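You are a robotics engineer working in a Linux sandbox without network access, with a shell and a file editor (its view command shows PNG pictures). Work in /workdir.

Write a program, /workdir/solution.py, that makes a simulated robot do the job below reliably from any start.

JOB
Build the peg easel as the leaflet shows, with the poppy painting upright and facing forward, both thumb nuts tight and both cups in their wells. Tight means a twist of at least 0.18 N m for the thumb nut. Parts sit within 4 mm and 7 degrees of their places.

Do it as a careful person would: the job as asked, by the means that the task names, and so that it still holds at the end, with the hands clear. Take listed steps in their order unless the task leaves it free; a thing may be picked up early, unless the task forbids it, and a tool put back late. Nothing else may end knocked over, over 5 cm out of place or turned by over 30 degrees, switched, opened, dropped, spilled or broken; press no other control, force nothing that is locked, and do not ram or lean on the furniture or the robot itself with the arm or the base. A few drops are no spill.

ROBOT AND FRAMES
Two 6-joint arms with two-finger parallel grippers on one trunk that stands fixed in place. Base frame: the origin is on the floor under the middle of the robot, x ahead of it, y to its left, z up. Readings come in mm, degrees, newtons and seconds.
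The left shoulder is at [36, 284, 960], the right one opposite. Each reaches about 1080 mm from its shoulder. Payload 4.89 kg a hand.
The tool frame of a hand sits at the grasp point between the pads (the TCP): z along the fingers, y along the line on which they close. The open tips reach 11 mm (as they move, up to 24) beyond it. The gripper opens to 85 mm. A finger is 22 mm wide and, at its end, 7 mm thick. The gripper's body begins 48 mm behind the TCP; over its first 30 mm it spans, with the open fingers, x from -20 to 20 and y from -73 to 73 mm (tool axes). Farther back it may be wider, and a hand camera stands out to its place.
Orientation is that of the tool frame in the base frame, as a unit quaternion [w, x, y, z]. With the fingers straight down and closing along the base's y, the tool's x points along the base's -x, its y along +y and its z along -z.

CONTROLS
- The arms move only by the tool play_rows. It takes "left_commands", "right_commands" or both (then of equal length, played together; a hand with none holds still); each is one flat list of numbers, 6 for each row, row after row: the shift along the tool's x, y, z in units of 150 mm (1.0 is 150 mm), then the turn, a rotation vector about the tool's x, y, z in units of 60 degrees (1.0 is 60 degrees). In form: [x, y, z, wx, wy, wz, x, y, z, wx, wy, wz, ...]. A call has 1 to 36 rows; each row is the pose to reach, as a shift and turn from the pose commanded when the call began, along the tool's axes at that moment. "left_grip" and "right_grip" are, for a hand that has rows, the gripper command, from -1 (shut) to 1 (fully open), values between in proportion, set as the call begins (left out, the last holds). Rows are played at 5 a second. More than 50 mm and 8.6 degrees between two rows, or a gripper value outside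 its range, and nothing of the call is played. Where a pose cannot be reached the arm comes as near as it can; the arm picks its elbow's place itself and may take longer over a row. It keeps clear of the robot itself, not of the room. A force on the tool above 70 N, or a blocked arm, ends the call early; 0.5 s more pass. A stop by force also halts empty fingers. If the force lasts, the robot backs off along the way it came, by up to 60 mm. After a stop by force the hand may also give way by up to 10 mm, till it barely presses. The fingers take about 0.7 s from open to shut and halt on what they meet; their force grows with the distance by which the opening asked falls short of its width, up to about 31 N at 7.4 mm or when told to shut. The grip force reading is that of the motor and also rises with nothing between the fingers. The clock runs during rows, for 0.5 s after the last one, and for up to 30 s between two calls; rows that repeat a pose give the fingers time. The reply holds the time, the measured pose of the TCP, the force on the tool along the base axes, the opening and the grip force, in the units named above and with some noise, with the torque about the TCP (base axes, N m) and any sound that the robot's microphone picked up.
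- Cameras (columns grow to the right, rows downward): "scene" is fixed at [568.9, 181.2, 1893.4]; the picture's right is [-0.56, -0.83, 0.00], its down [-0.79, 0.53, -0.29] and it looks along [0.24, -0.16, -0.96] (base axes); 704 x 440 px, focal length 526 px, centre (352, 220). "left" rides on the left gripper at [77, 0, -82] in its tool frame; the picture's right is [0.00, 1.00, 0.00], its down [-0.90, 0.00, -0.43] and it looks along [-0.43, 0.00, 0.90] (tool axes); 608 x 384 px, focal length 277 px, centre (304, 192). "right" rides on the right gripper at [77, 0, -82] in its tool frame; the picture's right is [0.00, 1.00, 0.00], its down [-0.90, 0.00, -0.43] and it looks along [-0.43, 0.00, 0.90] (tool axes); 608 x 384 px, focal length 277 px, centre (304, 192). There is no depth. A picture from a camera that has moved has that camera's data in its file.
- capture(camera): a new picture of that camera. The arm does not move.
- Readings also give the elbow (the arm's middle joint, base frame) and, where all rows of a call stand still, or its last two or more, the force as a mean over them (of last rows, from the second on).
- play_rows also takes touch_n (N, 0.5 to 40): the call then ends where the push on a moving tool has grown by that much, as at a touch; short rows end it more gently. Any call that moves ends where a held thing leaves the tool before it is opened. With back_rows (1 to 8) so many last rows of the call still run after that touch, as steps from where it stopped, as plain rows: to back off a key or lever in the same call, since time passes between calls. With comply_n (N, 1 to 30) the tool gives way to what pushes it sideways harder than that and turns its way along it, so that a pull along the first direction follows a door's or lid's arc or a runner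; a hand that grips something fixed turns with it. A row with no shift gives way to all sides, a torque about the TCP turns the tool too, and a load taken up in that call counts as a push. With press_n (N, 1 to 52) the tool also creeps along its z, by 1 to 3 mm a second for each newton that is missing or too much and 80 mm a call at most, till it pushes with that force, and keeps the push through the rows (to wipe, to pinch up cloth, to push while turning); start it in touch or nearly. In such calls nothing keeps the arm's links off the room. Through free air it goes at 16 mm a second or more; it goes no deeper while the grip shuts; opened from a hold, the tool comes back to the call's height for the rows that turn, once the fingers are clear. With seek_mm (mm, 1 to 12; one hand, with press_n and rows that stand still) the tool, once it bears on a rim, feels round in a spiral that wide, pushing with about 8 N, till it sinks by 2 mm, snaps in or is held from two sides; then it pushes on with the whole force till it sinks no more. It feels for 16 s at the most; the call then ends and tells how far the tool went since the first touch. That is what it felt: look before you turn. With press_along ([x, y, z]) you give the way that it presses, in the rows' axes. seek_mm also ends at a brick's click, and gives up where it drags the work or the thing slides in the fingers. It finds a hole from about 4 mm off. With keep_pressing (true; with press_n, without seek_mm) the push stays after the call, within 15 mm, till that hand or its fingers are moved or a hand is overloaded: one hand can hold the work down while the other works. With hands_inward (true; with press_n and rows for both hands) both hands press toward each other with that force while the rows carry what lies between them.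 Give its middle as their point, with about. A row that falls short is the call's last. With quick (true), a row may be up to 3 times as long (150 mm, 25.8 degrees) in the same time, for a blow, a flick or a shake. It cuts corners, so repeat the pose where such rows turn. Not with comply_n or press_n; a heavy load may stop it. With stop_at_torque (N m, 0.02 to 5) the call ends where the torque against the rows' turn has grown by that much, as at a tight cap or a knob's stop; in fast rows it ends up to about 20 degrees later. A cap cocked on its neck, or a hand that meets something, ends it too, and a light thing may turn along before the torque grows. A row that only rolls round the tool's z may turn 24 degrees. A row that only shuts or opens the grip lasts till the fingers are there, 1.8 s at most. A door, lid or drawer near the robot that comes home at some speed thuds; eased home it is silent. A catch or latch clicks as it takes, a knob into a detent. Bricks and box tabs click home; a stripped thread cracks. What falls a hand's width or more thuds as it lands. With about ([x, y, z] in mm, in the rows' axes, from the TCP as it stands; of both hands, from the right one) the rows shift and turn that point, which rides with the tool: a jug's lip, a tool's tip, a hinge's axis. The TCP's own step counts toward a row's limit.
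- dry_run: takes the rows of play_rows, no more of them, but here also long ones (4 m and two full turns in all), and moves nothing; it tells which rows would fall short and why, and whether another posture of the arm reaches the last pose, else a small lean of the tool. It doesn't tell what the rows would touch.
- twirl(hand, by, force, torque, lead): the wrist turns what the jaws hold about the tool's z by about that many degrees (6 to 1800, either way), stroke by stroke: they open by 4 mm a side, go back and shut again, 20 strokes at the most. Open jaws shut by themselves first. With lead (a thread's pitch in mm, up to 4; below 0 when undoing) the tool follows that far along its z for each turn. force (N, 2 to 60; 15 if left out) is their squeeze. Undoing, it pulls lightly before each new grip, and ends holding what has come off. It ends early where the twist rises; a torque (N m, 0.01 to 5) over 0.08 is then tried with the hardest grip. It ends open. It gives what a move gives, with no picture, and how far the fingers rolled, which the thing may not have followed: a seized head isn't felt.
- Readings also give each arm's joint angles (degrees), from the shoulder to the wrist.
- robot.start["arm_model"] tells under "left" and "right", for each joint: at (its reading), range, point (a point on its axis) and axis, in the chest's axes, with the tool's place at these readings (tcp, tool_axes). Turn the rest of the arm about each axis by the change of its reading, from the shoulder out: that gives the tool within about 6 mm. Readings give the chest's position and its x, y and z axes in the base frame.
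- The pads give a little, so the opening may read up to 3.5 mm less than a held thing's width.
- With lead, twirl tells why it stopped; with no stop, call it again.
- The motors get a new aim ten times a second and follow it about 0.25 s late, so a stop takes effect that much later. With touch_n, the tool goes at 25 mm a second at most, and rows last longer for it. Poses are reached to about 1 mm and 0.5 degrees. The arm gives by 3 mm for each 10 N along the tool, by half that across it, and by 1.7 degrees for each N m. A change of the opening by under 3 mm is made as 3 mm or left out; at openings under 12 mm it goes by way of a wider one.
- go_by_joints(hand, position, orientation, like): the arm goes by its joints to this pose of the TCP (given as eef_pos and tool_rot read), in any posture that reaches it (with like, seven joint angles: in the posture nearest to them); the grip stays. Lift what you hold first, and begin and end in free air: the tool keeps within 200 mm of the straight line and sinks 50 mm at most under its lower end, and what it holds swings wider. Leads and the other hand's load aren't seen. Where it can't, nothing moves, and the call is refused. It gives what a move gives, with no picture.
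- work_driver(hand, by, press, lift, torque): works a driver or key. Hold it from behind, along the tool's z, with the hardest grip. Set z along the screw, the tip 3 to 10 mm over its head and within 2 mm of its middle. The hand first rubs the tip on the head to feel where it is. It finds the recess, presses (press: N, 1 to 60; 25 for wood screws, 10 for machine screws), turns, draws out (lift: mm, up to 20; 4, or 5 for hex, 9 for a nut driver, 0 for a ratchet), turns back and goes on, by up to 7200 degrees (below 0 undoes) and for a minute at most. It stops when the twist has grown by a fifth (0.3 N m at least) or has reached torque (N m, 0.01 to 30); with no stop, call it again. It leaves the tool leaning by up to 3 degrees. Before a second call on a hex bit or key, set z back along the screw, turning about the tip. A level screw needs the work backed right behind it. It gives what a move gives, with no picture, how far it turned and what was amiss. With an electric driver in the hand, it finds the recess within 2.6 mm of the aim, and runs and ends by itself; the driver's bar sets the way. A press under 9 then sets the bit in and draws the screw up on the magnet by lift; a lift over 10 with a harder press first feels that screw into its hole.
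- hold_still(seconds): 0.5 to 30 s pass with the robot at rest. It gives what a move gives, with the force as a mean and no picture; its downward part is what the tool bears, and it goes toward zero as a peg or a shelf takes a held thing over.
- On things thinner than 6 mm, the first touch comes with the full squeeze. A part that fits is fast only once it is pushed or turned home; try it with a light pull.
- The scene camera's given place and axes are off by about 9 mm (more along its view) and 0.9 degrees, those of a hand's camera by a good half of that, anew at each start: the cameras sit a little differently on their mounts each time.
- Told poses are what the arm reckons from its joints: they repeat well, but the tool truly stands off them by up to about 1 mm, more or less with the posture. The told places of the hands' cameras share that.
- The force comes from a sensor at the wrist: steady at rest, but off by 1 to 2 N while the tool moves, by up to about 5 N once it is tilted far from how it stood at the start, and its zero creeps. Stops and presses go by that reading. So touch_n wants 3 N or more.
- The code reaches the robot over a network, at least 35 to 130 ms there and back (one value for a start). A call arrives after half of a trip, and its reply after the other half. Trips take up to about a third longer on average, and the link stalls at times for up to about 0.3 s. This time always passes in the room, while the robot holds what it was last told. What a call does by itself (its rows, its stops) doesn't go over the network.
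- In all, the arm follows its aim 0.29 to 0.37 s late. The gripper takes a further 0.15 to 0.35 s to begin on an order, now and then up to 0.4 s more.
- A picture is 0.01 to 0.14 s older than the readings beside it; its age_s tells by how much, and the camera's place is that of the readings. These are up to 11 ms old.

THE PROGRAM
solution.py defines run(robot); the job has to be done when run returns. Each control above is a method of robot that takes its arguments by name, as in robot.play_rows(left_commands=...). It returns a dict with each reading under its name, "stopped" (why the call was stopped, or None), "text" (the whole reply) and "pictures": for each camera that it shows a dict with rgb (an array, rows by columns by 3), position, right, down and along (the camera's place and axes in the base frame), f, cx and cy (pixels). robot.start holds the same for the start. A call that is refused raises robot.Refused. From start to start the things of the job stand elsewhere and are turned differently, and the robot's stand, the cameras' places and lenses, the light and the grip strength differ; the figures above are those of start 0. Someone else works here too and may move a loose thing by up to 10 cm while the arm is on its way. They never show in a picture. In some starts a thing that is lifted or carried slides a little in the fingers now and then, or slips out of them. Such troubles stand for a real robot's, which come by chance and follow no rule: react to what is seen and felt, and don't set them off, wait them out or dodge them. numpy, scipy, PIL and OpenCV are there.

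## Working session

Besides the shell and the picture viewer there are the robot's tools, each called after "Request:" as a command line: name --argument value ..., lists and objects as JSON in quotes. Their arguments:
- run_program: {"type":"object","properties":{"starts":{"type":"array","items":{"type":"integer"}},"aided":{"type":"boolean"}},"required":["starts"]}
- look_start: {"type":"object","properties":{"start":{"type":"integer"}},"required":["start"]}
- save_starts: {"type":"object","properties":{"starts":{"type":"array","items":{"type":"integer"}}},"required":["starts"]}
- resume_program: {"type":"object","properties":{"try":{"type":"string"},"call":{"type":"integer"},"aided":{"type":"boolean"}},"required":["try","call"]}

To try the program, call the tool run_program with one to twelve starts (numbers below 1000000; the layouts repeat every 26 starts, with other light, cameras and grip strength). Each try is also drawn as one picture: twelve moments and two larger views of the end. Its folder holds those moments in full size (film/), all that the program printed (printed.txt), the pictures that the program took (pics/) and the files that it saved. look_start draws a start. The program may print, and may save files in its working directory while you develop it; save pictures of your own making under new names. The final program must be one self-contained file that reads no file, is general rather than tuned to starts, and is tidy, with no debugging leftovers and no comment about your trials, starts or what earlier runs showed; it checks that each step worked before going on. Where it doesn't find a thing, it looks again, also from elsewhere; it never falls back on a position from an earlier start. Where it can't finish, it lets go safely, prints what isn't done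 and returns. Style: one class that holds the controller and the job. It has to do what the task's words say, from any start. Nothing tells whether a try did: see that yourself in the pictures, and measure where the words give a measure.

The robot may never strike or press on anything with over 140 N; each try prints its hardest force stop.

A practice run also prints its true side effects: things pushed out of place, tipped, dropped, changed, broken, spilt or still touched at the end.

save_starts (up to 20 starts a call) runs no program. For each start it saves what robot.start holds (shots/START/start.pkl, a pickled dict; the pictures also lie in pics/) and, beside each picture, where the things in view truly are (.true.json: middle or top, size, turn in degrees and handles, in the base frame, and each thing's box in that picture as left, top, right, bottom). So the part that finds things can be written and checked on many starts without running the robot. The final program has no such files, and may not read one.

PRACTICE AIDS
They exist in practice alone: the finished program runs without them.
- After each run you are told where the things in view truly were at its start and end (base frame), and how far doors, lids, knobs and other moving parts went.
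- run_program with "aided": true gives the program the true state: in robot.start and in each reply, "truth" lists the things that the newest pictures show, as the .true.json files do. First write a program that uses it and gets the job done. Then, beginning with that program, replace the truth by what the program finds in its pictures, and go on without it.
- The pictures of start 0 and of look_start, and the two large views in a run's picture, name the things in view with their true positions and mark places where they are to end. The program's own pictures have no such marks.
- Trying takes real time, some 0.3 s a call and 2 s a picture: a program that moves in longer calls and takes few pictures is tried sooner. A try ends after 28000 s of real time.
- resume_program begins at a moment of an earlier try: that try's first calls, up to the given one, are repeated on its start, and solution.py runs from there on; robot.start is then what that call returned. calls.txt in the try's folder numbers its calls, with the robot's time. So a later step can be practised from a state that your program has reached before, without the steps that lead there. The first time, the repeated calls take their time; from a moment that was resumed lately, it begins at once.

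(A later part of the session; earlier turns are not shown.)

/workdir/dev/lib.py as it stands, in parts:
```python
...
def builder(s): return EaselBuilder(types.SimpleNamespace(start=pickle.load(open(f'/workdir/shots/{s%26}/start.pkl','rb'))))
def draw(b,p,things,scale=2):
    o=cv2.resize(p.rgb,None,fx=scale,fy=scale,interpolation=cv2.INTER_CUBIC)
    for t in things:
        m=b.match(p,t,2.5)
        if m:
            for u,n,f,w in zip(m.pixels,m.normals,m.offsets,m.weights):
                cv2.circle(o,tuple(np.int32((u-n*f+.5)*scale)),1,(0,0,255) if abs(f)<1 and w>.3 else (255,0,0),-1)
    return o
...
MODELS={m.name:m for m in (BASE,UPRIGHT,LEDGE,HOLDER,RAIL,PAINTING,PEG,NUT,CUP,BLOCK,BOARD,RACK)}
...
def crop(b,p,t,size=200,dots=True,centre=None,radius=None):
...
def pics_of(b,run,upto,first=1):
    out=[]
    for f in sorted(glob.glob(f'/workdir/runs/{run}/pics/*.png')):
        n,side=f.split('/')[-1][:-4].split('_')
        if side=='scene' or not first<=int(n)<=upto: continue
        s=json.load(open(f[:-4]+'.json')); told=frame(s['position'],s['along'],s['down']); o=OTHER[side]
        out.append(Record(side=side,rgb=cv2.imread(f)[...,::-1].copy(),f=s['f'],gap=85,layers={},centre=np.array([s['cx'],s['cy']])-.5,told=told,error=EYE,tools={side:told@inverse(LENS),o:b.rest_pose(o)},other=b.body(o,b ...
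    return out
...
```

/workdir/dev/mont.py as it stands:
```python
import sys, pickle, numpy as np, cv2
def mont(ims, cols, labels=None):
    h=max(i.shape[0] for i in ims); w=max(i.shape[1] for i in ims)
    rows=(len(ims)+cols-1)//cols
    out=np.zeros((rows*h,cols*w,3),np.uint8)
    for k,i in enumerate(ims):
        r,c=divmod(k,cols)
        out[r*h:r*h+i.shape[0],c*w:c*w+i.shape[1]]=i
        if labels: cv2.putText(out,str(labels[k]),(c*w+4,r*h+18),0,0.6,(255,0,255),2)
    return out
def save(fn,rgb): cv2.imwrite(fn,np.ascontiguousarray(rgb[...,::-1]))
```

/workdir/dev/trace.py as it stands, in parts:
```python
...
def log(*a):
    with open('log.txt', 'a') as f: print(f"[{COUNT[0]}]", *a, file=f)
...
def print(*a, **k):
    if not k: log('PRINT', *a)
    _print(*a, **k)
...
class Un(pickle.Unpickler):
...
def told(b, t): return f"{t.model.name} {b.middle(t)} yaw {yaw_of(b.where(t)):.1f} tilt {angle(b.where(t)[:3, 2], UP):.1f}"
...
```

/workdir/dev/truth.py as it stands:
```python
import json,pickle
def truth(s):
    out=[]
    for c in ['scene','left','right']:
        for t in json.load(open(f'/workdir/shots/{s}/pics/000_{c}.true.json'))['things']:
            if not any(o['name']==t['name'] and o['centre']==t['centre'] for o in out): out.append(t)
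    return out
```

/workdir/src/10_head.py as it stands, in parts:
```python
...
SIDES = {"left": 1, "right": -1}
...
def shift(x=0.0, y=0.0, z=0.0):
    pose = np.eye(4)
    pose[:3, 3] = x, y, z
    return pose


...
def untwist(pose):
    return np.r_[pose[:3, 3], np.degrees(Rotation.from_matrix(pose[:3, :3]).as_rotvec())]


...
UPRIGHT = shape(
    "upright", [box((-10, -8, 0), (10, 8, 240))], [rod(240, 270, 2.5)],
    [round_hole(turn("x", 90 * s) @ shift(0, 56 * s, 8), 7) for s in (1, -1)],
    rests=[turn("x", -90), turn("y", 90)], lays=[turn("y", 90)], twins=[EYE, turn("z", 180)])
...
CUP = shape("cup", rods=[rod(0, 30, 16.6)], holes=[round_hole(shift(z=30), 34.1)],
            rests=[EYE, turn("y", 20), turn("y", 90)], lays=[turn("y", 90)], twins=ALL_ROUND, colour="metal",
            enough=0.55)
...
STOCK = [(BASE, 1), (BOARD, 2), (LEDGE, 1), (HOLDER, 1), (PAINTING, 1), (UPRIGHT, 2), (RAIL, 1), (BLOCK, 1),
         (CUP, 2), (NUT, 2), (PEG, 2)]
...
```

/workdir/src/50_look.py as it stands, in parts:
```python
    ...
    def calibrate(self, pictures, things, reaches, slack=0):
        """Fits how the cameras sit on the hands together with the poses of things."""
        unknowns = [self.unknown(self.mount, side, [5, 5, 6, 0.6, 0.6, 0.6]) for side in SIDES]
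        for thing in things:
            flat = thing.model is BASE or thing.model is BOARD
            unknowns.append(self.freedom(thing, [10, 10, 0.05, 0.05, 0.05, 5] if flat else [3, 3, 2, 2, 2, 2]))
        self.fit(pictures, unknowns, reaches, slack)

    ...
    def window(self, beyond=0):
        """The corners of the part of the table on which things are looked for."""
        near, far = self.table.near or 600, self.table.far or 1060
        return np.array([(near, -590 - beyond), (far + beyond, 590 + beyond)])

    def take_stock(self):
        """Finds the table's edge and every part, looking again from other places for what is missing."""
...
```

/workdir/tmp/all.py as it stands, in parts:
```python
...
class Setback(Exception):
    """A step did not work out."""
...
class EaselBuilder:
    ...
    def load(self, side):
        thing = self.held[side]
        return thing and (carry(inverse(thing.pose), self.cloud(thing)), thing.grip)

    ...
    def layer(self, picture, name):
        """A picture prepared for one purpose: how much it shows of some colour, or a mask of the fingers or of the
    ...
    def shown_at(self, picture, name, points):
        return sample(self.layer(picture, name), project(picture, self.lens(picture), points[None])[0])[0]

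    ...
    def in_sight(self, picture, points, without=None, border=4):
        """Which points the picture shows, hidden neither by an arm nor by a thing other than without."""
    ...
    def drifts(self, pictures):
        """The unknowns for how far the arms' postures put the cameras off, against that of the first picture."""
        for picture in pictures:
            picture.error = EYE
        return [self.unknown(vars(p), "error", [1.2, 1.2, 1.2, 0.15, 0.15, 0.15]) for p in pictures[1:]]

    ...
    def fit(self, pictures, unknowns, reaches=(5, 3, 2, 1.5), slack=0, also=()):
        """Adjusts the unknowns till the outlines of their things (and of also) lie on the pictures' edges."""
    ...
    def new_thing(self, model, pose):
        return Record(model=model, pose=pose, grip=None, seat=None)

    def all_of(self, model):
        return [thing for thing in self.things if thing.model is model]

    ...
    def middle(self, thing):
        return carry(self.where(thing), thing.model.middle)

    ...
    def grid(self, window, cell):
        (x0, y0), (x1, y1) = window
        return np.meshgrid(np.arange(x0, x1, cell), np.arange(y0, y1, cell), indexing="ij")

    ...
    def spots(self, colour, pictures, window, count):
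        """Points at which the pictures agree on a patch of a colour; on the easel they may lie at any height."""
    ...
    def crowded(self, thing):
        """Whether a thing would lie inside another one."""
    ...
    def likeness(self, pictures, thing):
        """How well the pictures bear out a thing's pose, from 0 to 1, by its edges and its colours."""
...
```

```bash
cd /workdir && cat dev/lib.py dev/t_survey.py tmp/q6.py | cut -c1-220; cat runs/054_start77/log.txt | cut -c1-250; ls runs/054_start77/pics | wc -l; ls tmp | head -100 | tr '\n' ' '
```

```text
import pickle,sys,types,time,glob; sys.path.insert(0,'/workdir'); sys.path.insert(0,'/workdir/dev')
open('/workdir/tmp/all.py','w').write(''.join(open(f).read() for f in sorted(glob.glob('/workdir/src/*.py'))))
exec(compile(''.join(open(f).read() for f in sorted(glob.glob('/workdir/src/*.py'))),'/workdir/tmp/all.py','exec'),globals())
from mont import mont,save
from truth import truth
np.set_printoptions(precision=2,suppress=True,linewidth=170)
def builder(s): return EaselBuilder(types.SimpleNamespace(start=pickle.load(open(f'/workdir/shots/{s%26}/start.pkl','rb'))))
def draw(b,p,things,scale=2):
    o=cv2.resize(p.rgb,None,fx=scale,fy=scale,interpolation=cv2.INTER_CUBIC)
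    for t in things:
        m=b.match(p,t,2.5)
        if m:
            for u,n,f,w in zip(m.pixels,m.normals,m.offsets,m.weights):
                cv2.circle(o,tuple(np.int32((u-n*f+.5)*scale)),1,(0,0,255) if abs(f)<1 and w>.3 else (255,0,0),-1)
    return o
def yaw_of(T): return np.degrees(np.arctan2(T[1,0],T[0,0]))
NAMES={'base':'easel base','upright':'easel upright','ledge':'canvas ledge','holder':'top canvas holder','rail':'head rail','painting':'poppy field painting','peg':'easel peg','nut':'thumb nut','cup':'dipper cup'}
MODELS={m.name:m for m in (BASE,UPRIGHT,LEDGE,HOLDER,RAIL,PAINTING,PEG,NUT,CUP,BLOCK,BOARD,RACK)}
def err(s,t):
    c=carry(t.pose,t.model.middle); T=[q for q in truth(s%26) if q['name']==NAMES.get(t.model.name) or (t.model is BOARD and 'board' in q['name'])]
    if not T: return f'{c}'
    q=min(T,key=lambda q:length(c-q['centre']))
    return f"{c-q['centre']} yaw {yaw_of(t.pose):.1f}/{q['yaw']} tilt {angle(t.pose[:3,2],UP):.0f}/{q['tilt']}"
def crop(b,p,t,size=200,dots=True,centre=None,radius=None):
    pose=b.pose_in(p,t); c=carry(pose,t.model.middle) if centre is None else centre
    u,d=project(p,b.lens(p),c); r=(radius or t.model.radius*1.35)*p.f/max(d,1); k=size/(2*r)
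    if d<30 or not(0<u[0]<608 and 0<u[1]<384): return None
    M=np.array([[k,0,size/2-k*u[0]],[0,k,size/2-k*u[1]]]); o=cv2.warpAffine(p.rgb,M,(size,size),flags=cv2.INTER_CUBIC)
    m=b.match(p,t,2.5) if dots else None
    if m:
        for q,n,f,w in zip(m.pixels,m.normals,m.offsets,m.weights):
            cv2.circle(o,tuple(np.int32(np.round(M@np.r_[q-n*f,1]))),1,(0,0,255) if abs(f)<1 and w>.3 else (255,0,255),-1)
    return o
def world(s):
    b=builder(s); b.mount,T=pickle.load(open(f'/workdir/tmp/w{s}.pkl','rb')); b.things=[b.new_thing(MODELS[n],p) for n,p in T]; b.base=b.things[0]; return b
class Un(pickle.Unpickler):
    def persistent_load(self, n): return MODELS[n]
def load(path):
    import solution
    st,n,extra=Un(open(path,'rb')).load(); b=builder(0); vars(b).update(st); return b,extra
def why(b,side,poses,gap,without=()):
    j,sp=b.solve_joints(side,poses); best=(99,)
    if sp.min()<3: return f'reach {sp.round()} {j[np.argmin(sp)].round()}'
    for k,pose in enumerate(poses):
        balls=b.body(side,pose,gap); balls[:,3]+=4*(balls[:,3]>12)
        h=(balls[:,2]-740-balls[:,3])*6; i=np.argmin(h)
        if h[i]<best[0]: best=(round(h[i],1),'table',k,carry(inverse(pose),balls[i,:3]).round(),balls[i,3])
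        for t in b.things:
            if any(t is w for w in without): continue
            for place,half,r in t.model.solids:
                d=(distances(balls[:,:3],b.where(t)@place,half,r)-balls[:,3])*(6 if t.model is BOARD else 1); i=np.argmin(d)
                if d[i]<best[0]: best=(round(d[i],1),t.model.name,k,carry(inverse(pose),balls[i,:3]).round(),balls[i,3])
    return best
import json
def pics_of(b,run,upto,first=1):
    out=[]
    for f in sorted(glob.glob(f'/workdir/runs/{run}/pics/*.png')):
        n,side=f.split('/')[-1][:-4].split('_')
        if side=='scene' or not first<=int(n)<=upto: continue
        s=json.load(open(f[:-4]+'.json')); told=frame(s['position'],s['along'],s['down']); o=OTHER[side]
        out.append(Record(side=side,rgb=cv2.imread(f)[...,::-1].copy(),f=s['f'],gap=85,layers={},centre=np.array([s['cx'],s['cy']])-.5,told=told,error=EYE,tools={side:told@inverse(LENS),o:b.rest_pose(o)},other=b.body(o,b
    return out
_load=load
def load(path):
    b,e=_load(path); vars(b).setdefault('berth',0); return b,e

def run(robot):
    import pickle
    b=EaselBuilder(robot); pics=[]
    for side,s in SIDES.items():
        b.park('left' if side=='right' else 'right')
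        for (x,y),d,yaw,pitch in VIEWS:
            T=b.view_pose([x,y*s,750],d,yaw*s,pitch); b.travel(side,T); b.play(side,[T]); p=b.capture(side); p.aim=T; pics.append(p)
    pickle.dump(pics,open('survey.pkl','wb'))
VIEWS=[((800,440),330,-10,8),((840,280),300,-80,5),((830,40),320,-70,-12),((810,60),320,0,0),((820,90),290,100,8),((800,300),320,70,12)]
exec(open('/workdir/dev/lib.py').read())
import re
def picno(run,call):
    # picture numbers of the capture calls up to this one
    caps=[int(l.split()[0]) for l in open(f'/workdir/runs/{run}/calls.txt') if 'capture' in l]
    files=sorted(int(f.split('/')[-1].split('_')[0]) for f in glob.glob(f'/workdir/runs/{run}/pics/*.png') if 'scene' not in f)
    files=[f for f in files if f>0]
    return [files[k] for k,c in enumerate(caps) if c<=call and k<len(files)]
for run,call,model,n,gap in (('036_start47',493,HOLDER,3,68),('036_start47',713,RAIL,3,38),('036_start60',261,PEG,4,30),('036_start60',283,PEG,4,30),('036_start66',486,PAINTING,3,30),('036_start50',152,PEG,4,23)):
    b,_=load(f'/workdir/runs/{run}/c{call:04d}_recover.pkl'); N=picno(run,call)[-n:]
    P=pics_of(b,run,N[-1],N[0]); P[-1].gap=gap
    t=min(b.all_of(model),key=lambda t:length(b.middle(t)-P[-1].told[:3,3])); s=t.pose
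    print(run,call,model.name,[round(float(b.likeness([p],t)),2) for p in P],end=' -> ')
    P=P[-1:]+P[:-1]; b.settle(P,t,drifts=b.drifts(P))
    print([round(float(b.likeness([p],t)),2) for p in P],untwist(inverse(s)@t.pose),[untwist(p.error)[:3].round(1) for p in P[1:]])
    if model is not HOLDER: cv2.imwrite(f'/workdir/tmp/a_{call}.png',np.hstack([c if c is not None else np.zeros((300,300,3),np.uint8) for c in (crop(b,p,t,300) for p in P)]+[np.zeros((300,300,3),np.uint8)]*(4-n))[...,::
cv2.imwrite('/workdir/tmp/a.png',np.vstack([cv2.imread(f'/workdir/tmp/a_{c}.png') for c in (713,261,486,152)]))
[0] survey; known []
[29] survey; known ['base', 'parts board', 'parts board', 'ledge', 'holder', 'painting', 'rail', 'peg block', 'cup', 'cup', 'nut', 'nut', 'peg', 'peg']
[55] survey; known ['base', 'parts board', 'parts board', 'ledge', 'holder', 'painting', 'rail', 'peg block', 'cup', 'cup', 'nut', 'nut', 'peg', 'peg']
[84] survey; known ['base', 'parts board', 'parts board', 'ledge', 'holder', 'painting', 'rail', 'peg block', 'cup', 'cup', 'nut', 'nut', 'peg', 'peg']
[112] SETBACK in take_stock : not found: upright
[112] PRINT Cannot go on: not found: upright.
[114] PRINT Not done: upright, upright, peg, peg, ledge, painting, holder, rail, nut, nut, cup, cup
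[114] END t 275.1 real 467 pics 46
[114] OWN base [817.42 -18.27] -89.9 fast [False, False]
[114] VERDICT FAILED upright UNSEEN | upright UNSEEN | peg UNSEEN | peg UNSEEN | ledge UNSEEN | painting UNSEEN | holder UNSEEN | rail UNSEEN | nut UNSEEN | nut UNSEEN | cup UNSEEN | cup UNSEEN
100
a.png a.py a.txt a_152.png a_261.png a_283.png a_486.png a_713.png all.py b.png b.py b.txt c.png c.py c1.py c2.py cams.pkl cups.py d.png d.py d1.txt e.png e.py e1.py e2.py e3.py e4.py e5.py ed1.py f0_0.pkl f0_1.pkl f0_10.pkl f0_11.pkl f0_2.pkl f0_3.pkl f0_4.pkl f0_5.pkl f0_6.pkl f0_7.pkl f0_8.pkl f0_9.pkl f10_0.pkl f10_1.pkl f10_10.pkl f10_11.pkl f10_2.pkl f10_3.pkl f10_4.pkl f10_5.pkl f10_6.pkl f10_7.pkl f10_8.pkl f10_9.pkl f11_0.pkl f11_1.pkl f11_10.pkl f11_11.pkl f11_2.pkl f11_3.pkl f11_4.pkl f11_5.pkl f11_6.pkl f11_7.pkl f11_8.pkl f11_9.pkl f12_0.pkl f12_1.pkl f12_10.pkl f12_11.pkl f12_2.pkl f12_3.pkl f12_4.pkl f12_5.pkl f12_6.pkl f12_7.pkl f12_8.pkl f12_9.pkl f13_0.pkl f13_1.pkl f13_10.pkl f13_11.pkl f13_2.pkl f13_3.pkl f13_4.pkl f13_5.pkl f13_6.pkl f13_7.pkl f13_8.pkl f13_9.pkl f14_0.pkl f14_1.pkl f14_10.pkl f14_11.pkl f14_2.pkl f14_3.pkl f14_4.pkl f14_5.pkl f14_6.pkl f14_7.pkl f14_8.pkl 
```

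```bash
cd /workdir && export OMP_NUM_THREADS=1 OPENBLAS_NUM_THREADS=1 && cat > dev/stock.py <<'E'
# replays take_stock on the saved survey pictures of a run
exec(open('/workdir/dev/lib.py').read())
def picno(run,call):
    caps=[int(l.split()[0]) for l in open(f'/workdir/runs/{run}/calls.txt') if 'capture' in l]
    files=sorted(int(f.split('/')[-1].split('_')[0]) for f in glob.glob(f'/workdir/runs/{run}/pics/*.png') if 'scene' not in f)
    files=[f for f in files if f>0]
    return [files[k] for k,c in enumerate(caps) if c<=call and k<len(files)]
def surveys(b,run):
    import re
    L=open(f'/workdir/runs/{run}/log.txt').read()
    starts=[int(x) for x in re.findall(r'\[(\d+)\] survey;',L)]
    m=re.search(r'\[(\d+)\] (stock|SETBACK in take_stock)',L); end=int(m.group(1))
    marks=[s for s in starts if s<end]+[end]; out=[]
    for a,z in zip(marks,marks[1:]):
        N=picno(run,z)[len(picno(run,a)):]; out.append(pics_of(b,run,N[-1],N[0]))
    return out
def replay(run,verbose=False,limit=9):
    s=int(run.split('start')[1]); b=builder(s); S=surveys(b,run)[:limit]; used=[]
    def survey(jitter):
        used.append(1)
        if len(used)>len(S): raise Setback('no more surveys')
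        return list(S[len(used)-1])
    b.survey=survey; b.trim_cameras=lambda p:None; b.told=[]
    search=b.search
    def logged(model,*a,**k):
        r=search(model,*a,**k); b.told.append((len(used),model,r))
        if verbose: print(len(used),model.name,[(round(float(l),2),b.middle(t).round().tolist(),bool(b.crowded(t))) for l,t in r[:4]],flush=True)
        return r
    b.search=logged
    try: b.take_stock(); b.ok=True
    except Setback as e: b.ok=False; print('  ',run,e,[m.name for m,c in STOCK if len(b.all_of(m))<c])
    b.S=S; b.used=len(used)
    return b
class Pk(pickle.Pickler):
    def persistent_id(self,o): return next((m.name for m in MODELS.values() if m is o),None)
E
cat > tmp/s1.py <<'E'
exec(open('/workdir/dev/stock.py').read())
run=sys.argv[1]
b=replay(run,True,2); print([untwist(b.mount[s]) for s in SIDES])
P=b.S[0]
cv2.imwrite(f'/workdir/tmp/s_{run}.png',np.vstack([np.hstack([draw(b,p,b.things,1) for p in P[k:k+3]]) for k in (0,3)])[...,::-1])
with open(f'/workdir/tmp/s_{run}.pkl','wb') as f: Pk(f).dump((b.things,b.mount,b.table))
E
(python3 tmp/s1.py 054_start77 > tmp/a.txt 2>&1 &  python3 tmp/s1.py 054_start78 > tmp/b.txt 2>&1; wait); cut -c1-220 tmp/a.txt tmp/b.txt
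```

```text
1 parts board [(0.75, [818.0, -299.0, 748.0], False), (0.67, [809.0, 245.0, 747.0], False), (0.58, [813.0, 245.0, 747.0], False), (0.56, [819.0, -299.0, 749.0], False)]
1 ledge [(0.85, [833.0, -208.0, 760.0], False), (0.51, [862.0, -302.0, 763.0], False), (0.36, [834.0, -192.0, 764.0], False), (0.32, [833.0, -212.0, 762.0], False)]
1 holder [(0.87, [862.0, -302.0, 757.0], False), (0.6, [863.0, -280.0, 756.0], False), (0.28, [862.0, -281.0, 755.0], False), (0.27, [864.0, -303.0, 754.0], False)]
1 painting [(0.81, [813.0, -394.0, 811.0], False), (0.38, [842.0, -395.0, 810.0], False), (0.18, [815.0, -407.0, 810.0], False), (0.03, [842.0, -395.0, 810.0], False)]
1 upright [(0.63, [812.0, 204.0, 753.0], False), (0.61, [812.0, 149.0, 752.0], False), (0.5, [827.0, 265.0, 756.0], False), (0.46, [782.0, 204.0, 753.0], False)]
1 rail [(0.74, [848.0, 264.0, 754.0], False), (0.74, [848.0, 264.0, 754.0], False), (0.33, [795.0, 148.0, 756.0], False), (0.29, [790.0, 203.0, 756.0], False)]
1 peg block [(0.71, [889.0, 335.0, 760.0], False), (0.71, [889.0, 335.0, 760.0], False), (0.4, [908.0, 335.0, 760.0], False), (0.4, [909.0, 335.0, 760.0], False)]
1 cup [(0.8, [704.0, 269.0, 761.0], False), (0.8, [704.0, 269.0, 760.0], False), (0.8, [704.0, 269.0, 760.0], False), (0.79, [722.0, -331.0, 761.0], False)]
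1 nut [(0.81, [712.0, 393.0, 747.0], False), (0.79, [713.0, 394.0, 747.0], False), (0.77, [712.0, 395.0, 748.0], False), (0.76, [711.0, 395.0, 748.0], False)]
1 peg [(0.74, [751.0, 303.0, 753.0], False), (0.74, [751.0, 303.0, 753.0], False), (0.74, [751.0, 303.0, 753.0], False), (0.73, [751.0, 303.0, 754.0], False)]
2 upright [(0.64, [813.0, 205.0, 754.0], False), (0.6, [812.0, 148.0, 753.0], False), (0.45, [782.0, 204.0, 753.0], False), (0.45, [780.0, 148.0, 753.0], False)]
   054_start77 no more surveys ['upright']
[array([-0.18,  2.24,  1.93,  0.15, -0.21, -0.57]), array([ 6.84,  1.41, -5.95,  0.71, -0.16,  0.09])]
1 parts board [(0.83, [861.0, 245.0, 749.0], False), (0.79, [859.0, -292.0, 749.0], False), (0.65, [861.0, 245.0, 749.0], False), (0.58, [860.0, -292.0, 749.0], False)]
1 ledge [(0.86, [861.0, -203.0, 760.0], False), (0.51, [905.0, -292.0, 759.0], False), (0.45, [741.0, -200.0, 761.0], False), (0.42, [922.0, -204.0, 761.0], False)]
1 holder [(0.94, [904.0, -294.0, 757.0], False), (0.63, [904.0, -272.0, 757.0], False), (0.42, [920.0, -294.0, 757.0], False), (0.32, [904.0, -272.0, 756.0], False)]
1 painting [(0.82, [857.0, -387.0, 811.0], False), (0.09, [838.0, 86.0, 808.0], False), (0.07, [838.0, 86.0, 808.0], False), (0.05, [857.0, -387.0, 811.0], False)]
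1 upright [(0.88, [863.0, 149.0, 754.0], False), (0.85, [863.0, 205.0, 754.0], False), (0.62, [833.0, 205.0, 754.0], False), (0.62, [832.0, 149.0, 754.0], False)]
1 rail [(0.93, [900.0, 265.0, 754.0], False), (0.93, [900.0, 265.0, 754.0], False), (0.49, [920.0, 265.0, 754.0], False), (0.39, [837.0, 146.0, 756.0], True)]
1 peg block [(0.73, [939.0, 335.0, 761.0], False), (0.73, [939.0, 335.0, 761.0], False), (0.43, [886.0, 335.0, 761.0], False), (0.43, [886.0, 335.0, 761.0], False)]
1 cup [(0.87, [703.0, 284.0, 759.0], False), (0.87, [703.0, 284.0, 759.0], False), (0.87, [703.0, 284.0, 759.0], False), (0.53, [702.0, 287.0, 762.0], False)]
1 nut [(0.87, [883.0, 383.0, 747.0], False), (0.87, [882.0, 383.0, 747.0], False), (0.86, [883.0, 383.0, 747.0], False), (0.86, [882.0, 383.0, 748.0], False)]
1 peg [(0.79, [820.0, 415.0, 748.0], False), (0.79, [820.0, 415.0, 748.0], False), (0.79, [820.0, 415.0, 748.0], False), (0.79, [820.0, 415.0, 748.0], False)]
2 cup [(0.79, [702.0, 283.0, 758.0], True), (0.5, [703.0, 286.0, 763.0], True), (0.48, [703.0, 288.0, 763.0], True), (0.45, [701.0, 284.0, 768.0], True)]
   054_start78 no more surveys ['cup']
[array([-0.78, -3.17,  6.78,  0.05,  0.05, -0.11]), array([-4.59,  1.38, -7.96,  0.2 ,  0.22, -0.59])]
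```

View /workdir/tmp/s_054_start77.png

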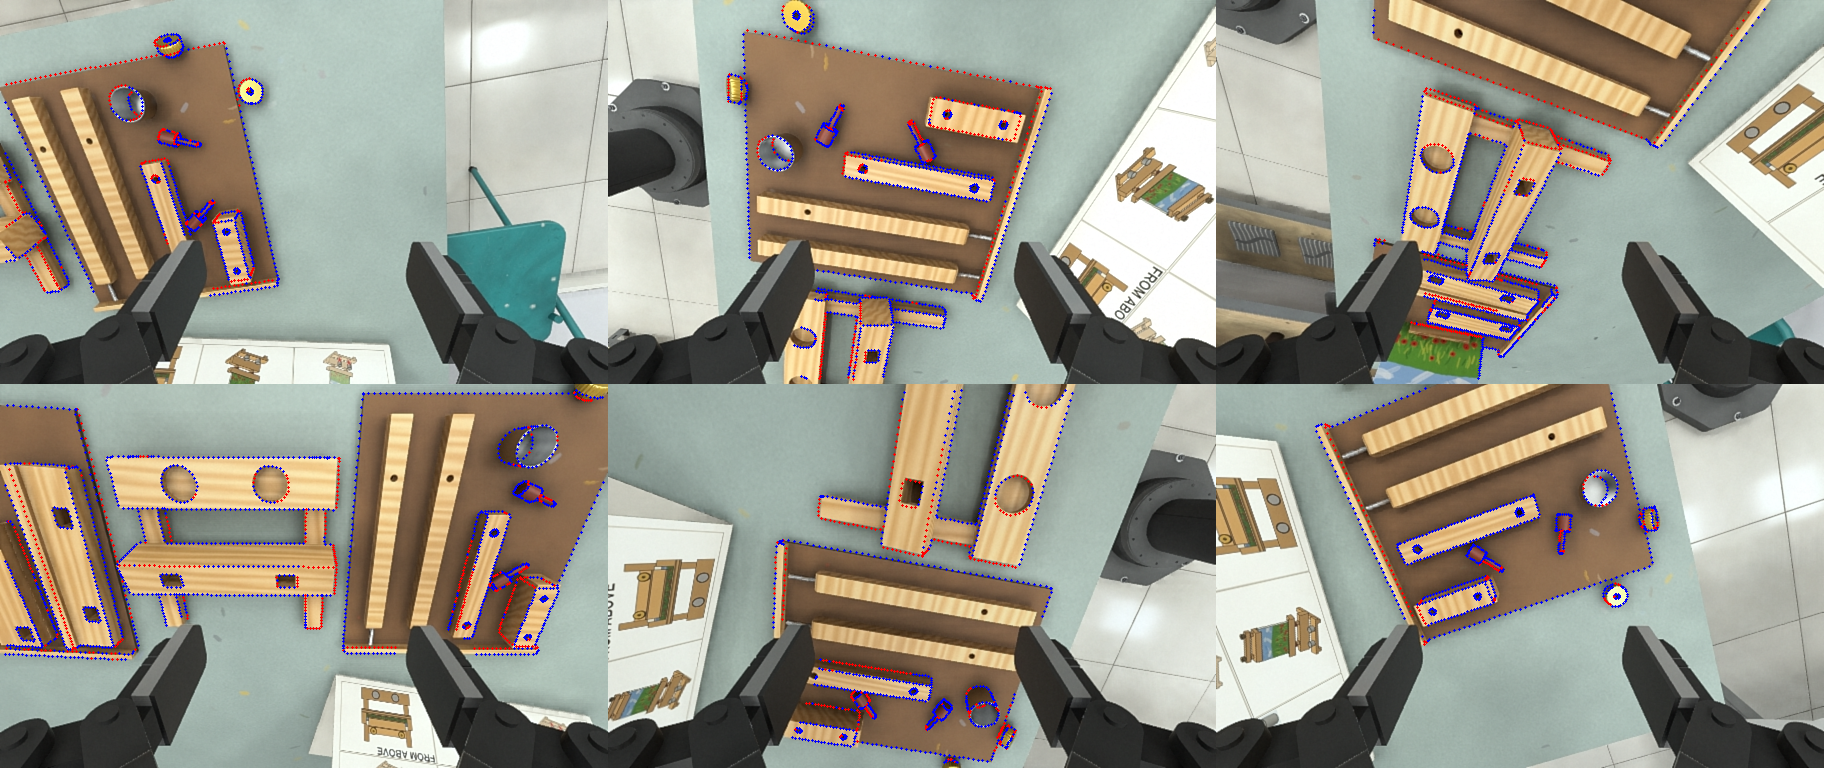

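```bash
cd /workdir && export OMP_NUM_THREADS=1 OPENBLAS_NUM_THREADS=1 && cat > tmp/s2.py <<'E'
exec(open('/workdir/dev/stock.py').read())
run='054_start77'
b=builder(77); S=surveys(b,run); P=S[0]
b.things,b.mount,b.table=Un(open(f'/workdir/tmp/s_{run}.pkl','rb')).load(); b.base=b.things[0]
b.things+=[t for l,t in b.search(UPRIGHT,P,b.window(),UPRIGHT.rests[:1],7)[:2]]
W=[t for t in b.things if t.model.colour in('wood','board')]
def show():
    print([untwist(b.mount[s]) for s in SIDES])
    for t in W: print('%12s'%t.model.name,round(b.likeness(P,t),2),np.array([b.likeness([p],t) for p in P]))
show()
for k in range(2):
    b.calibrate(P,W,(3,2,1.5)); show()
print([p.f for p in P],[p.centre for p in P][:1])
D=b.drifts(P); b.fit(P,D,(3,2,1.5),also=W); show()
for p in P: print(p.side,untwist(p.error))
E
python3 tmp/s2.py 2>&1 | cut -c1-200; cat runs/054_start77/pics/004_left.json; grep -h "stock" runs/054*/log.txt | cut -c1-220
```

```text
[array([-0.18,  2.24,  1.93,  0.15, -0.21, -0.57]), array([ 6.84,  1.41, -5.95,  0.71, -0.16,  0.09])]
        base 0.83 [0.65 0.8  0.78 0.79 0.6  0.   0.86 0.84 0.9  0.94 0.91 0.76]
 parts board 0.84 [0.   0.   0.7  0.73 0.   0.   0.9  0.79 0.85 0.89 0.83 0.84]
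 parts board 0.7 [0.67 0.73 0.48 0.89 0.82 0.82 0.   0.   0.43 0.54 0.   0.  ]
       ledge 0.86 [0.   0.   0.88 0.84 0.   0.   0.77 0.79 0.96 0.84 0.86 0.88]
      holder 0.91 [0.   0.   0.94 0.84 0.   0.   0.83 0.89 0.   0.9  0.84 0.96]
        rail 0.74 [0.67 0.86 0.   0.78 0.86 0.96 0.   0.   0.51 0.47 0.   0.  ]
   peg block 0.71 [0.79 0.63 0.   0.73 0.81 0.85 0.   0.   0.45 0.14 0.   0.  ]
     upright 0.65 [0.76 0.83 0.15 0.78 0.71 0.74 0.   0.   0.51 0.37 0.   0.  ]
     upright 0.6 [0.75 0.74 0.28 0.88 0.84 0.79 0.   0.   0.26 0.17 0.   0.  ]
[array([-0.78,  1.9 ,  0.57,  0.12, -0.12, -0.49]), array([ 7.67,  2.  , -5.98,  0.81, -0.31,  0.07])]
        base 0.83 [0.76 0.83 0.88 0.79 0.59 0.   0.82 0.84 0.85 0.92 0.86 0.67]
 parts board 0.82 [0.   0.   0.75 0.6  0.   0.   0.9  0.78 0.85 0.89 0.8  0.83]
 parts board 0.75 [0.85 0.89 0.77 0.75 0.71 0.81 0.   0.   0.46 0.57 0.   0.  ]
       ledge 0.83 [0.   0.   0.89 0.76 0.   0.   0.71 0.81 0.92 0.83 0.83 0.88]
      holder 0.87 [0.   0.   0.95 0.77 0.   0.   0.83 0.88 0.   0.9  0.57 0.96]
        rail 0.9 [0.79 0.92 0.   0.89 0.89 0.98 0.   0.   0.82 0.82 0.   0.  ]
   peg block 0.8 [0.8  0.83 0.   0.74 0.86 0.84 0.   0.   0.7  0.09 0.   0.  ]
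     upright 0.74 [0.79 0.89 0.55 0.85 0.85 0.78 0.   0.   0.45 0.46 0.   0.  ]
     upright 0.72 [0.73 0.8  0.82 0.88 0.88 0.77 0.   0.   0.38 0.34 0.   0.  ]
[array([-0.76,  1.96,  0.45,  0.12, -0.13, -0.49]), array([ 7.62,  1.96, -6.03,  0.79, -0.31,  0.07])]
        base 0.83 [0.76 0.83 0.89 0.79 0.59 0.   0.83 0.83 0.85 0.92 0.86 0.67]
 parts board 0.83 [0.   0.   0.79 0.61 0.   0.   0.9  0.78 0.84 0.88 0.8  0.82]
 parts board 0.75 [0.85 0.89 0.77 0.75 0.7  0.81 0.   0.   0.45 0.57 0.   0.  ]
       ledge 0.83 [0.   0.   0.9  0.74 0.   0.   0.72 0.81 0.91 0.83 0.82 0.88]
      holder 0.87 [0.   0.   0.95 0.76 0.   0.   0.82 0.88 0.   0.9  0.57 0.96]
        rail 0.9 [0.8  0.92 0.   0.89 0.89 0.98 0.   0.   0.82 0.82 0.   0.  ]
   peg block 0.79 [0.81 0.83 0.   0.73 0.85 0.84 0.   0.   0.69 0.1  0.   0.  ]
     upright 0.74 [0.79 0.89 0.55 0.85 0.85 0.78 0.   0.   0.45 0.49 0.   0.  ]
     upright 0.73 [0.73 0.8  0.83 0.88 0.88 0.78 0.   0.   0.39 0.36 0.   0.  ]
[277.4, 277.4, 277.4, 277.4, 277.4, 277.4, 277.4, 277.4, 277.4, 277.4, 277.4, 277.4] [array([303.5, 191.5])]
[array([-0.76,  1.96,  0.45,  0.12, -0.13, -0.49]), array([ 7.62,  1.96, -6.03,  0.79, -0.31,  0.07])]
        base 0.9 [0.76 0.89 0.94 0.93 0.75 0.   0.87 0.82 0.9  0.93 0.92 0.77]
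 parts board 0.86 [0.   0.   0.87 0.78 0.   0.   0.88 0.79 0.83 0.88 0.85 0.83]
 parts board 0.82 [0.85 0.86 0.8  0.85 0.92 0.82 0.   0.   0.66 0.57 0.   0.  ]
       ledge 0.88 [0.   0.   0.91 0.86 0.   0.   0.77 0.82 0.97 0.84 0.87 0.91]
      holder 0.92 [0.   0.   0.95 0.87 0.   0.   0.82 0.89 0.   0.91 0.87 0.97]
        rail 0.91 [0.8  0.95 0.   0.89 0.88 0.98 0.   0.   0.88 0.83 0.   0.  ]
   peg block 0.8 [0.81 0.85 0.   0.72 0.85 0.84 0.   0.   0.7  0.13 0.   0.  ]
     upright 0.81 [0.79 0.89 0.61 0.85 0.86 0.8  0.   0.   0.65 0.73 0.   0.  ]
     upright 0.79 [0.73 0.8  0.82 0.85 0.87 0.78 0.   0.   0.61 0.65 0.   0.  ]
left [0. 0. 0. 0. 0. 0.]
left [-0.96 -0.18 -0.24 -0.01  0.1   0.1 ]
left [-0.25 -0.71  0.02 -0.07  0.12  0.01]
left [ 0.64 -0.05  0.67 -0.08 -0.04 -0.08]
left [ 0.6   1.99 -0.03  0.32 -0.23 -0.03]
left [ 0.56  0.42  0.57  0.08 -0.13 -0.01]
right [ 0.22 -0.48 -0.68 -0.16 -0.03 -0.05]
right [ 0.18 -0.02 -0.18  0.02  0.04  0.01]
right [-0.38 -0.52  0.48  0.04  0.16 -0.07]
right [-0.83 -1.78  0.21 -0.26  0.06 -0.01]
right [-1.28 -1.52  0.2  -0.39  0.18  0.07]
right [ 0.25 -0.26  0.19 -0.09 -0.01 -0.02]
{"position": [732.2, 451.4, 1074.2], "right": [0.1706, 0.9853, -0.0001], "down": [0.9387, -0.1625, 0.3039], "along": [0.2994, -0.0519, -0.9527], "f": 277.4, "cx": 304.0, "cy": 192.0, "age_s": 0.028}[29] stock namespace(height=740.0, near=np.float64(609.7659331706587), far=np.float64(979.7659331706587)) [array([ 2.21, -1.19,  5.9 ,  0.19,  0.19, -0.11]), array([-1.99, -1.32, -8.49, -0.2 ,  0.45,  0.42])]
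[29] stock namespace(height=740.0, near=np.float64(662.3807028854017), far=np.float64(1034.3807028854017)) [array([-1.11, -2.56, -9.72, -0.01,  0.02,  0.34]), array([ 5.23,  0.39, -3.65,  0.29, -0.91, -0.44])]
[54] stock namespace(height=740.0, near=np.float64(709.4516633647056), far=np.float64(1091.4516633647056)) [array([-2.72, -1.38, -5.4 ,  0.4 , -0.12, -0.11]), array([-3.6 , -6.24,  4.7 ,  0.4 , -0.39, -0.14])]
[28] stock namespace(height=740.0, near=np.float64(610.4251712296402), far=np.float64(976.4251712296402)) [array([ 1.86, -4.5 , -2.25,  0.26, -0.23,  0.32]), array([5.12, 0.35, 1.06, 0.08, 0.25, 0.  ])]
[28] stock namespace(height=740.0, near=np.float64(710.2050135092416), far=np.float64(1088.2050135092416)) [array([ 2.95,  2.4 , -1.08, -0.23,  0.23,  0.5 ]), array([ 2.26, -1.1 ,  2.98,  0.11,  0.03,  0.29])]
[29] stock namespace(height=740.0, near=np.float64(609.7858427760941), far=np.float64(979.7858427760941)) [array([ 4.64, -5.46, -0.8 , -0.07, -0.  ,  0.28]), array([ 2.04,  2.1 , -3.47, -0.3 ,  0.19, -0.27])]
[57] stock namespace(height=740.0, near=np.float64(710.0379953087441), far=np.float64(1080.037995308744)) [array([-1.83, -4.28, -0.23, -0.02,  0.01, -0.02]), array([ 3.04, -5.06,  3.96,  0.22, -0.14, -0.46])]
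[30] stock namespace(height=740.0, near=np.float64(612.6966132129971), far=np.float64(980.6966132129971)) [array([-0.98, -3.22, -3.39,  0.22,  0.15,  0.47]), array([-0.29,  1.54, -7.17,  0.54, -0.2 , -0.  ])]
[27] stock namespace(height=740.0, near=np.float64(611.9294908124243), far=np.float64(973.9294908124243)) [array([-1.68, -2.47,  0.58,  0.39,  0.53,  0.8 ]), array([ 1.49,  0.49,  6.08, -0.07, -0.33, -0.08])]
[56] stock namespace(height=740.0, near=np.float64(608.8653465968814), far=np.float64(978.8653465968814)) [array([ 0.32,  1.57, -9.44, -0.17, -0.23,  0.1 ]), array([-0.24,  3.12, -4.38, -0.51, -0.02, -0.16])]
[112] SETBACK in take_stock : not found: upright
[109] SETBACK in take_stock : not found: cup
```

```bash
cd /workdir && export OMP_NUM_THREADS=1 OPENBLAS_NUM_THREADS=1 && cat > tmp/s3.py <<'E'
exec(open('/workdir/dev/stock.py').read())
run='054_start78'
b=builder(78); S=surveys(b,run); P=S[0]
b.things,b.mount,b.table=Un(open(f'/workdir/tmp/s_{run}.pkl','rb')).load(); b.base=b.things[0]
print(b.spots('metal',P,b.window(),9))
t=b.new_thing(CUP,shift(699,-348,744))
rows=[]
for p in P[6:]+S[1][6:]:
    c=crop(b,p,t,220,False,radius=70)
    if c is None: continue
    q=Record(**vars(p)); m=b.layer(p,'metal'); k=b.layer(p,'backdrop'); q.rgb=np.uint8(np.dstack([m,m,np.maximum(m,k*.7)])*255)
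    rows.append(np.vstack([c,crop(b,q,t,220,False,radius=70)]))
cv2.imwrite('/workdir/tmp/a.png',np.hstack(rows)[...,::-1])
E
python3 tmp/s3.py 2>&1 | cut -c1-400
```

```text
[array([697.78, 283.  , 773.  ]), array([898.78, 589.  , 794.  ]), array([1027.78,  511.  ,  794.  ]), array([850.78, 589.  , 794.  ]), array([ 775.78, -434.  ,  752.  ]), array([745.78, 586.  , 773.  ]), array([988.78, 148.  , 752.  ]), array([ 826.78, -425.  ,  752.  ]), array([988.78, 205.  , 752.  ])]
```

View /workdir/tmp/a.png

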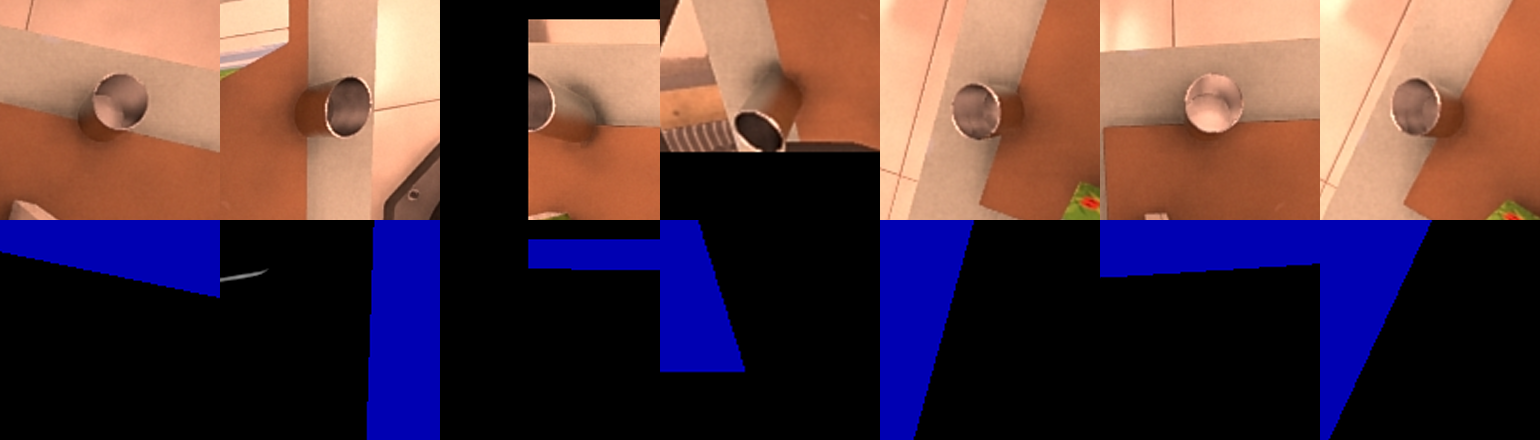

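```bash
cd /workdir && export OMP_NUM_THREADS=1 OPENBLAS_NUM_THREADS=1 && cat > tmp/s4.py <<'E'
exec(open('/workdir/dev/stock.py').read())
runs={}
for d in sorted(glob.glob('/workdir/runs/*_start*')):
    r=d.split('/')[-1]
    try: L=open(d+'/log.txt').read()
    except: continue
    if L.startswith('[0] survey;'): runs[int(r.split('start')[1])]=r
print(len(runs)); out={}
b=builder(0)
for s,r in sorted(runs.items()):
    try: P=surveys(b,r)[0]
    except Exception as e: print(s,r,e); continue
    line=f'{s:3d}'
    for side in SIDES:
        pts=np.dstack([*b.grid(((720,-590),(990,590)),10),np.full((27,118),740.)]).reshape(-1,3)
        C=np.vstack([b.shown_at(p,'colours',pts[b.in_sight(p,pts)]) for p in P if p.side==side])
        L=np.log(C+4); blue=L[:,2]-L[:,0]; k=(blue>np.percentile(blue,80))
        c=np.median(C[k],0); out[s,side]=c; l=np.log(c)
        line+=f'   {c.round()} warm {l[0]-l[2]:5.2f} pink {(l[0]+l[2])/2-l[1]:6.3f}'
    print(line)
pickle.dump((runs,out),open('/workdir/tmp/casts.pkl','wb'))
E
python3 tmp/s4.py 2>&1 | cut -c1-200
```

```text
64
  0   [179. 184. 175.] warm  0.02 pink -0.043   [175. 198. 199.] warm -0.13 pink -0.060
  1   [150. 167. 164.] warm -0.09 pink -0.060   [159. 175. 173.] warm -0.08 pink -0.054
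  2   [164. 185. 183.] warm -0.11 pink -0.063   [173. 190. 195.] warm -0.12 pink -0.031
  3   [157. 170. 162.] warm -0.03 pink -0.059   [166. 177. 167.] warm -0.00 pink -0.060
  4   [170. 180. 173.] warm -0.02 pink -0.049   [162. 176. 172.] warm -0.06 pink -0.051
  5   [163. 178. 172.] warm -0.06 pink -0.061   [198. 207. 198.] warm -0.00 pink -0.046
  6   [189. 199. 192.] warm -0.01 pink -0.045   [168. 183. 182.] warm -0.08 pink -0.048
  7   [138. 161. 165.] warm -0.18 pink -0.066   [130. 147. 153.] warm -0.16 pink -0.042
  8   [161. 176. 169.] warm -0.05 pink -0.063   [161. 169. 163.] warm -0.01 pink -0.046
  9   [172. 186. 186.] warm -0.07 pink -0.042   [171. 185. 181.] warm -0.06 pink -0.048
 10   [168. 179. 168.] warm -0.00 pink -0.065   [154. 163. 155.] warm -0.01 pink -0.056
 11   [167. 176. 164.] warm  0.01 pink -0.061   [177. 186. 175.] warm  0.01 pink -0.053
 12   [172. 188. 182.] warm -0.06 pink -0.058   [155. 170. 165.] warm -0.06 pink -0.058
 13   [167. 178. 175.] warm -0.04 pink -0.040   [163. 171. 160.] warm  0.02 pink -0.056
 14   [174. 194. 190.] warm -0.09 pink -0.064   [147. 154. 148.] warm -0.00 pink -0.041
 15   [163. 175. 166.] warm -0.02 pink -0.061   [169. 187. 186.] warm -0.09 pink -0.054
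 16   [131. 147. 146.] warm -0.11 pink -0.065   [146. 164. 163.] warm -0.11 pink -0.063
 17   [142. 158. 160.] warm -0.12 pink -0.049   [157. 174. 178.] warm -0.12 pink -0.039
 18   [159. 171. 161.] warm -0.02 pink -0.067   [161. 171. 161.] warm -0.00 pink -0.061
 19   [156. 170. 171.] warm -0.09 pink -0.039   [123. 145. 154.] warm -0.23 pink -0.056
 20   [148. 162. 161.] warm -0.09 pink -0.048   [149. 164. 161.] warm -0.08 pink -0.056
 35   [165. 178. 171.] warm -0.04 pink -0.054   [164. 173. 167.] warm -0.02 pink -0.042
 36   [150. 151. 141.] warm  0.06 pink -0.034   [147. 155. 146.] warm  0.00 pink -0.054
 37   [150. 163. 160.] warm -0.06 pink -0.049   [109. 115. 111.] warm -0.02 pink -0.042
 38   [171. 184. 178.] warm -0.04 pink -0.051   [154. 161. 153.] warm  0.01 pink -0.049
 39   [167. 182. 181.] warm -0.08 pink -0.048   [178. 212. 224.] warm -0.23 pink -0.058
 40   [155. 176. 174.] warm -0.11 pink -0.070   [170. 187. 181.] warm -0.06 pink -0.061
 41   [178. 204. 205.] warm -0.14 pink -0.066   [161. 177. 175.] warm -0.08 pink -0.051
 42   [165. 187. 194.] warm -0.16 pink -0.044   [190. 206. 203.] warm -0.07 pink -0.045
 43   [154. 169. 164.] warm -0.06 pink -0.060   [164. 183. 183.] warm -0.11 pink -0.055
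 44   [167. 177. 169.] warm -0.01 pink -0.051   [177. 191. 188.] warm -0.06 pink -0.046
 45   [192. 206. 198.] warm -0.03 pink -0.054   [151. 159. 154.] warm -0.02 pink -0.041
 46   [170. 180. 173.] warm -0.02 pink -0.050   [138. 148. 141.] warm -0.03 pink -0.057
 47   [162. 180. 178.] warm -0.09 pink -0.059   [170. 191. 185.] warm -0.09 pink -0.072
 48   [152. 171. 163.] warm -0.07 pink -0.082   [160. 177. 175.] warm -0.09 pink -0.054
 49   [165. 178. 171.] warm -0.04 pink -0.055   [152. 162. 156.] warm -0.02 pink -0.054
 50   [108. 114. 104.] warm  0.04 pink -0.073   [152. 165. 159.] warm -0.04 pink -0.056
 51   [158. 165. 159.] warm -0.00 pink -0.039   [168. 183. 183.] warm -0.08 pink -0.042
 52   [164. 182. 177.] warm -0.08 pink -0.065   [138. 153. 151.] warm -0.09 pink -0.059
 53   [172. 193. 190.] warm -0.10 pink -0.065   [163. 178. 176.] warm -0.08 pink -0.048
 54   [162. 173. 168.] warm -0.04 pink -0.049   [150. 157. 150.] warm -0.00 pink -0.043
 55   [158. 168. 161.] warm -0.02 pink -0.058   [161. 177. 166.] warm -0.03 pink -0.081
 56   [171. 185. 182.] warm -0.06 pink -0.049   [146. 162. 160.] warm -0.09 pink -0.055
 57   [164. 179. 172.] warm -0.05 pink -0.063   [163. 175. 174.] warm -0.06 pink -0.041
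 58   [151. 161. 151.] warm  0.00 pink -0.065   [163. 171. 162.] warm  0.01 pink -0.054
 59   [165. 182. 179.] warm -0.08 pink -0.060   [122. 139. 142.] warm -0.16 pink -0.053
 60   [146. 168. 170.] warm -0.15 pink -0.065   [165. 184. 186.] warm -0.12 pink -0.049
 61   [155. 176. 178.] warm -0.13 pink -0.060   [175. 194. 199.] warm -0.13 pink -0.040
 62   [155. 168. 158.] warm -0.02 pink -0.075   [163. 174. 162.] warm  0.00 pink -0.068
 63   [186. 201. 198.] warm -0.06 pink -0.044   [167. 186. 187.] warm -0.11 pink -0.051
 64   [169. 186. 182.] warm -0.07 pink -0.058   [158. 176. 174.] warm -0.09 pink -0.058
 65   [165. 179. 173.] warm -0.05 pink -0.059   [146. 161. 160.] warm -0.10 pink -0.053
 66   [168. 177. 166.] warm  0.01 pink -0.059   [168. 179. 170.] warm -0.01 pink -0.056
 67   [169. 184. 178.] warm -0.05 pink -0.058   [131. 147. 145.] warm -0.10 pink -0.066
 68   [163. 170. 157.] warm  0.04 pink -0.057   [163. 168. 151.] warm  0.07 pink -0.065
 69   [149. 168. 168.] warm -0.12 pink -0.061   [174. 198. 203.] warm -0.16 pink -0.051
 70   [159. 171. 167.] warm -0.05 pink -0.048   [171. 180. 173.] warm -0.01 pink -0.049
 71   [177. 190. 181.] warm -0.02 pink -0.059   [162. 174. 173.] warm -0.07 pink -0.039
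 72   [135. 155. 151.] warm -0.11 pink -0.084   [161. 173. 165.] warm -0.02 pink -0.060
 74   [158. 178. 181.] warm -0.14 pink -0.051   [148. 159. 163.] warm -0.10 pink -0.023
 75   [149. 171. 172.] warm -0.14 pink -0.066   [157. 175. 177.] warm -0.12 pink -0.048
 76   [162. 170. 160.] warm  0.01 pink -0.058   [146. 163. 160.] warm -0.09 pink -0.063
 77   [167. 185. 177.] warm -0.06 pink -0.074   [158. 170. 164.] warm -0.03 pink -0.055
 78   [182. 188. 178.] warm  0.02 pink -0.040   [212. 162. 131.] warm  0.48 pink  0.031
```

Request:
save_starts --starts '[1000,1001,1002,1003,1004,1005,1006,1007,1008,1009,1010,1011,1012,1013,1014,1015,1016,1017,1018,1019]'

```text
shots/1000: start.pkl, pics/000_scene.true.json, pics/000_right.true.json, pics/000_left.true.json
shots/1001: start.pkl, pics/000_scene.true.json, pics/000_right.true.json, pics/000_left.true.json
shots/1002: start.pkl, pics/000_scene.true.json, pics/000_right.true.json, pics/000_left.true.json
shots/1003: start.pkl, pics/000_scene.true.json, pics/000_right.true.json, pics/000_left.true.json
shots/1004: start.pkl, pics/000_scene.true.json, pics/000_right.true.json, pics/000_left.true.json
shots/1005: start.pkl, pics/000_scene.true.json, pics/000_right.true.json, pics/000_left.true.json
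shots/1006: start.pkl, pics/000_scene.true.json, pics/000_right.true.json, pics/000_left.true.json
shots/1007: start.pkl, pics/000_scene.true.json, pics/000_right.true.json, pics/000_left.true.json
shots/1008: start.pkl, pics/000_scene.true.json, pics/000_right.true.json, pics/000_left.true.json
shots/1009: start.pkl, pics/000_scene.true.json, pics/000_right.true.json, pics/000_left.true.json
shots/1010: start.pkl, pics/000_scene.true.json, pics/000_right.true.json, pics/000_left.true.json
shots/1011: start.pkl, pics/000_scene.true.json, pics/000_right.true.json, pics/000_left.true.json
shots/1012: start.pkl, pics/000_scene.true.json, pics/000_right.true.json, pics/000_left.true.json
shots/1013: start.pkl, pics/000_scene.true.json, pics/000_right.true.json, pics/000_left.true.json
shots/1014: start.pkl, pics/000_scene.true.json, pics/000_right.true.json, pics/000_left.true.json
shots/1015: start.pkl, pics/000_scene.true.json, pics/000_right.true.json, pics/000_left.true.json
shots/1016: start.pkl, pics/000_scene.true.json, pics/000_right.true.json, pics/000_left.true.json
shots/1017: start.pkl, pics/000_scene.true.json, pics/000_right.true.json, pics/000_left.true.json
shots/1018: start.pkl, pics/000_scene.true.json, pics/000_right.true.json, pics/000_left.true.json
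shots/1019: start.pkl, pics/000_scene.true.json, pics/000_right.true.json, pics/000_left.true.json
```

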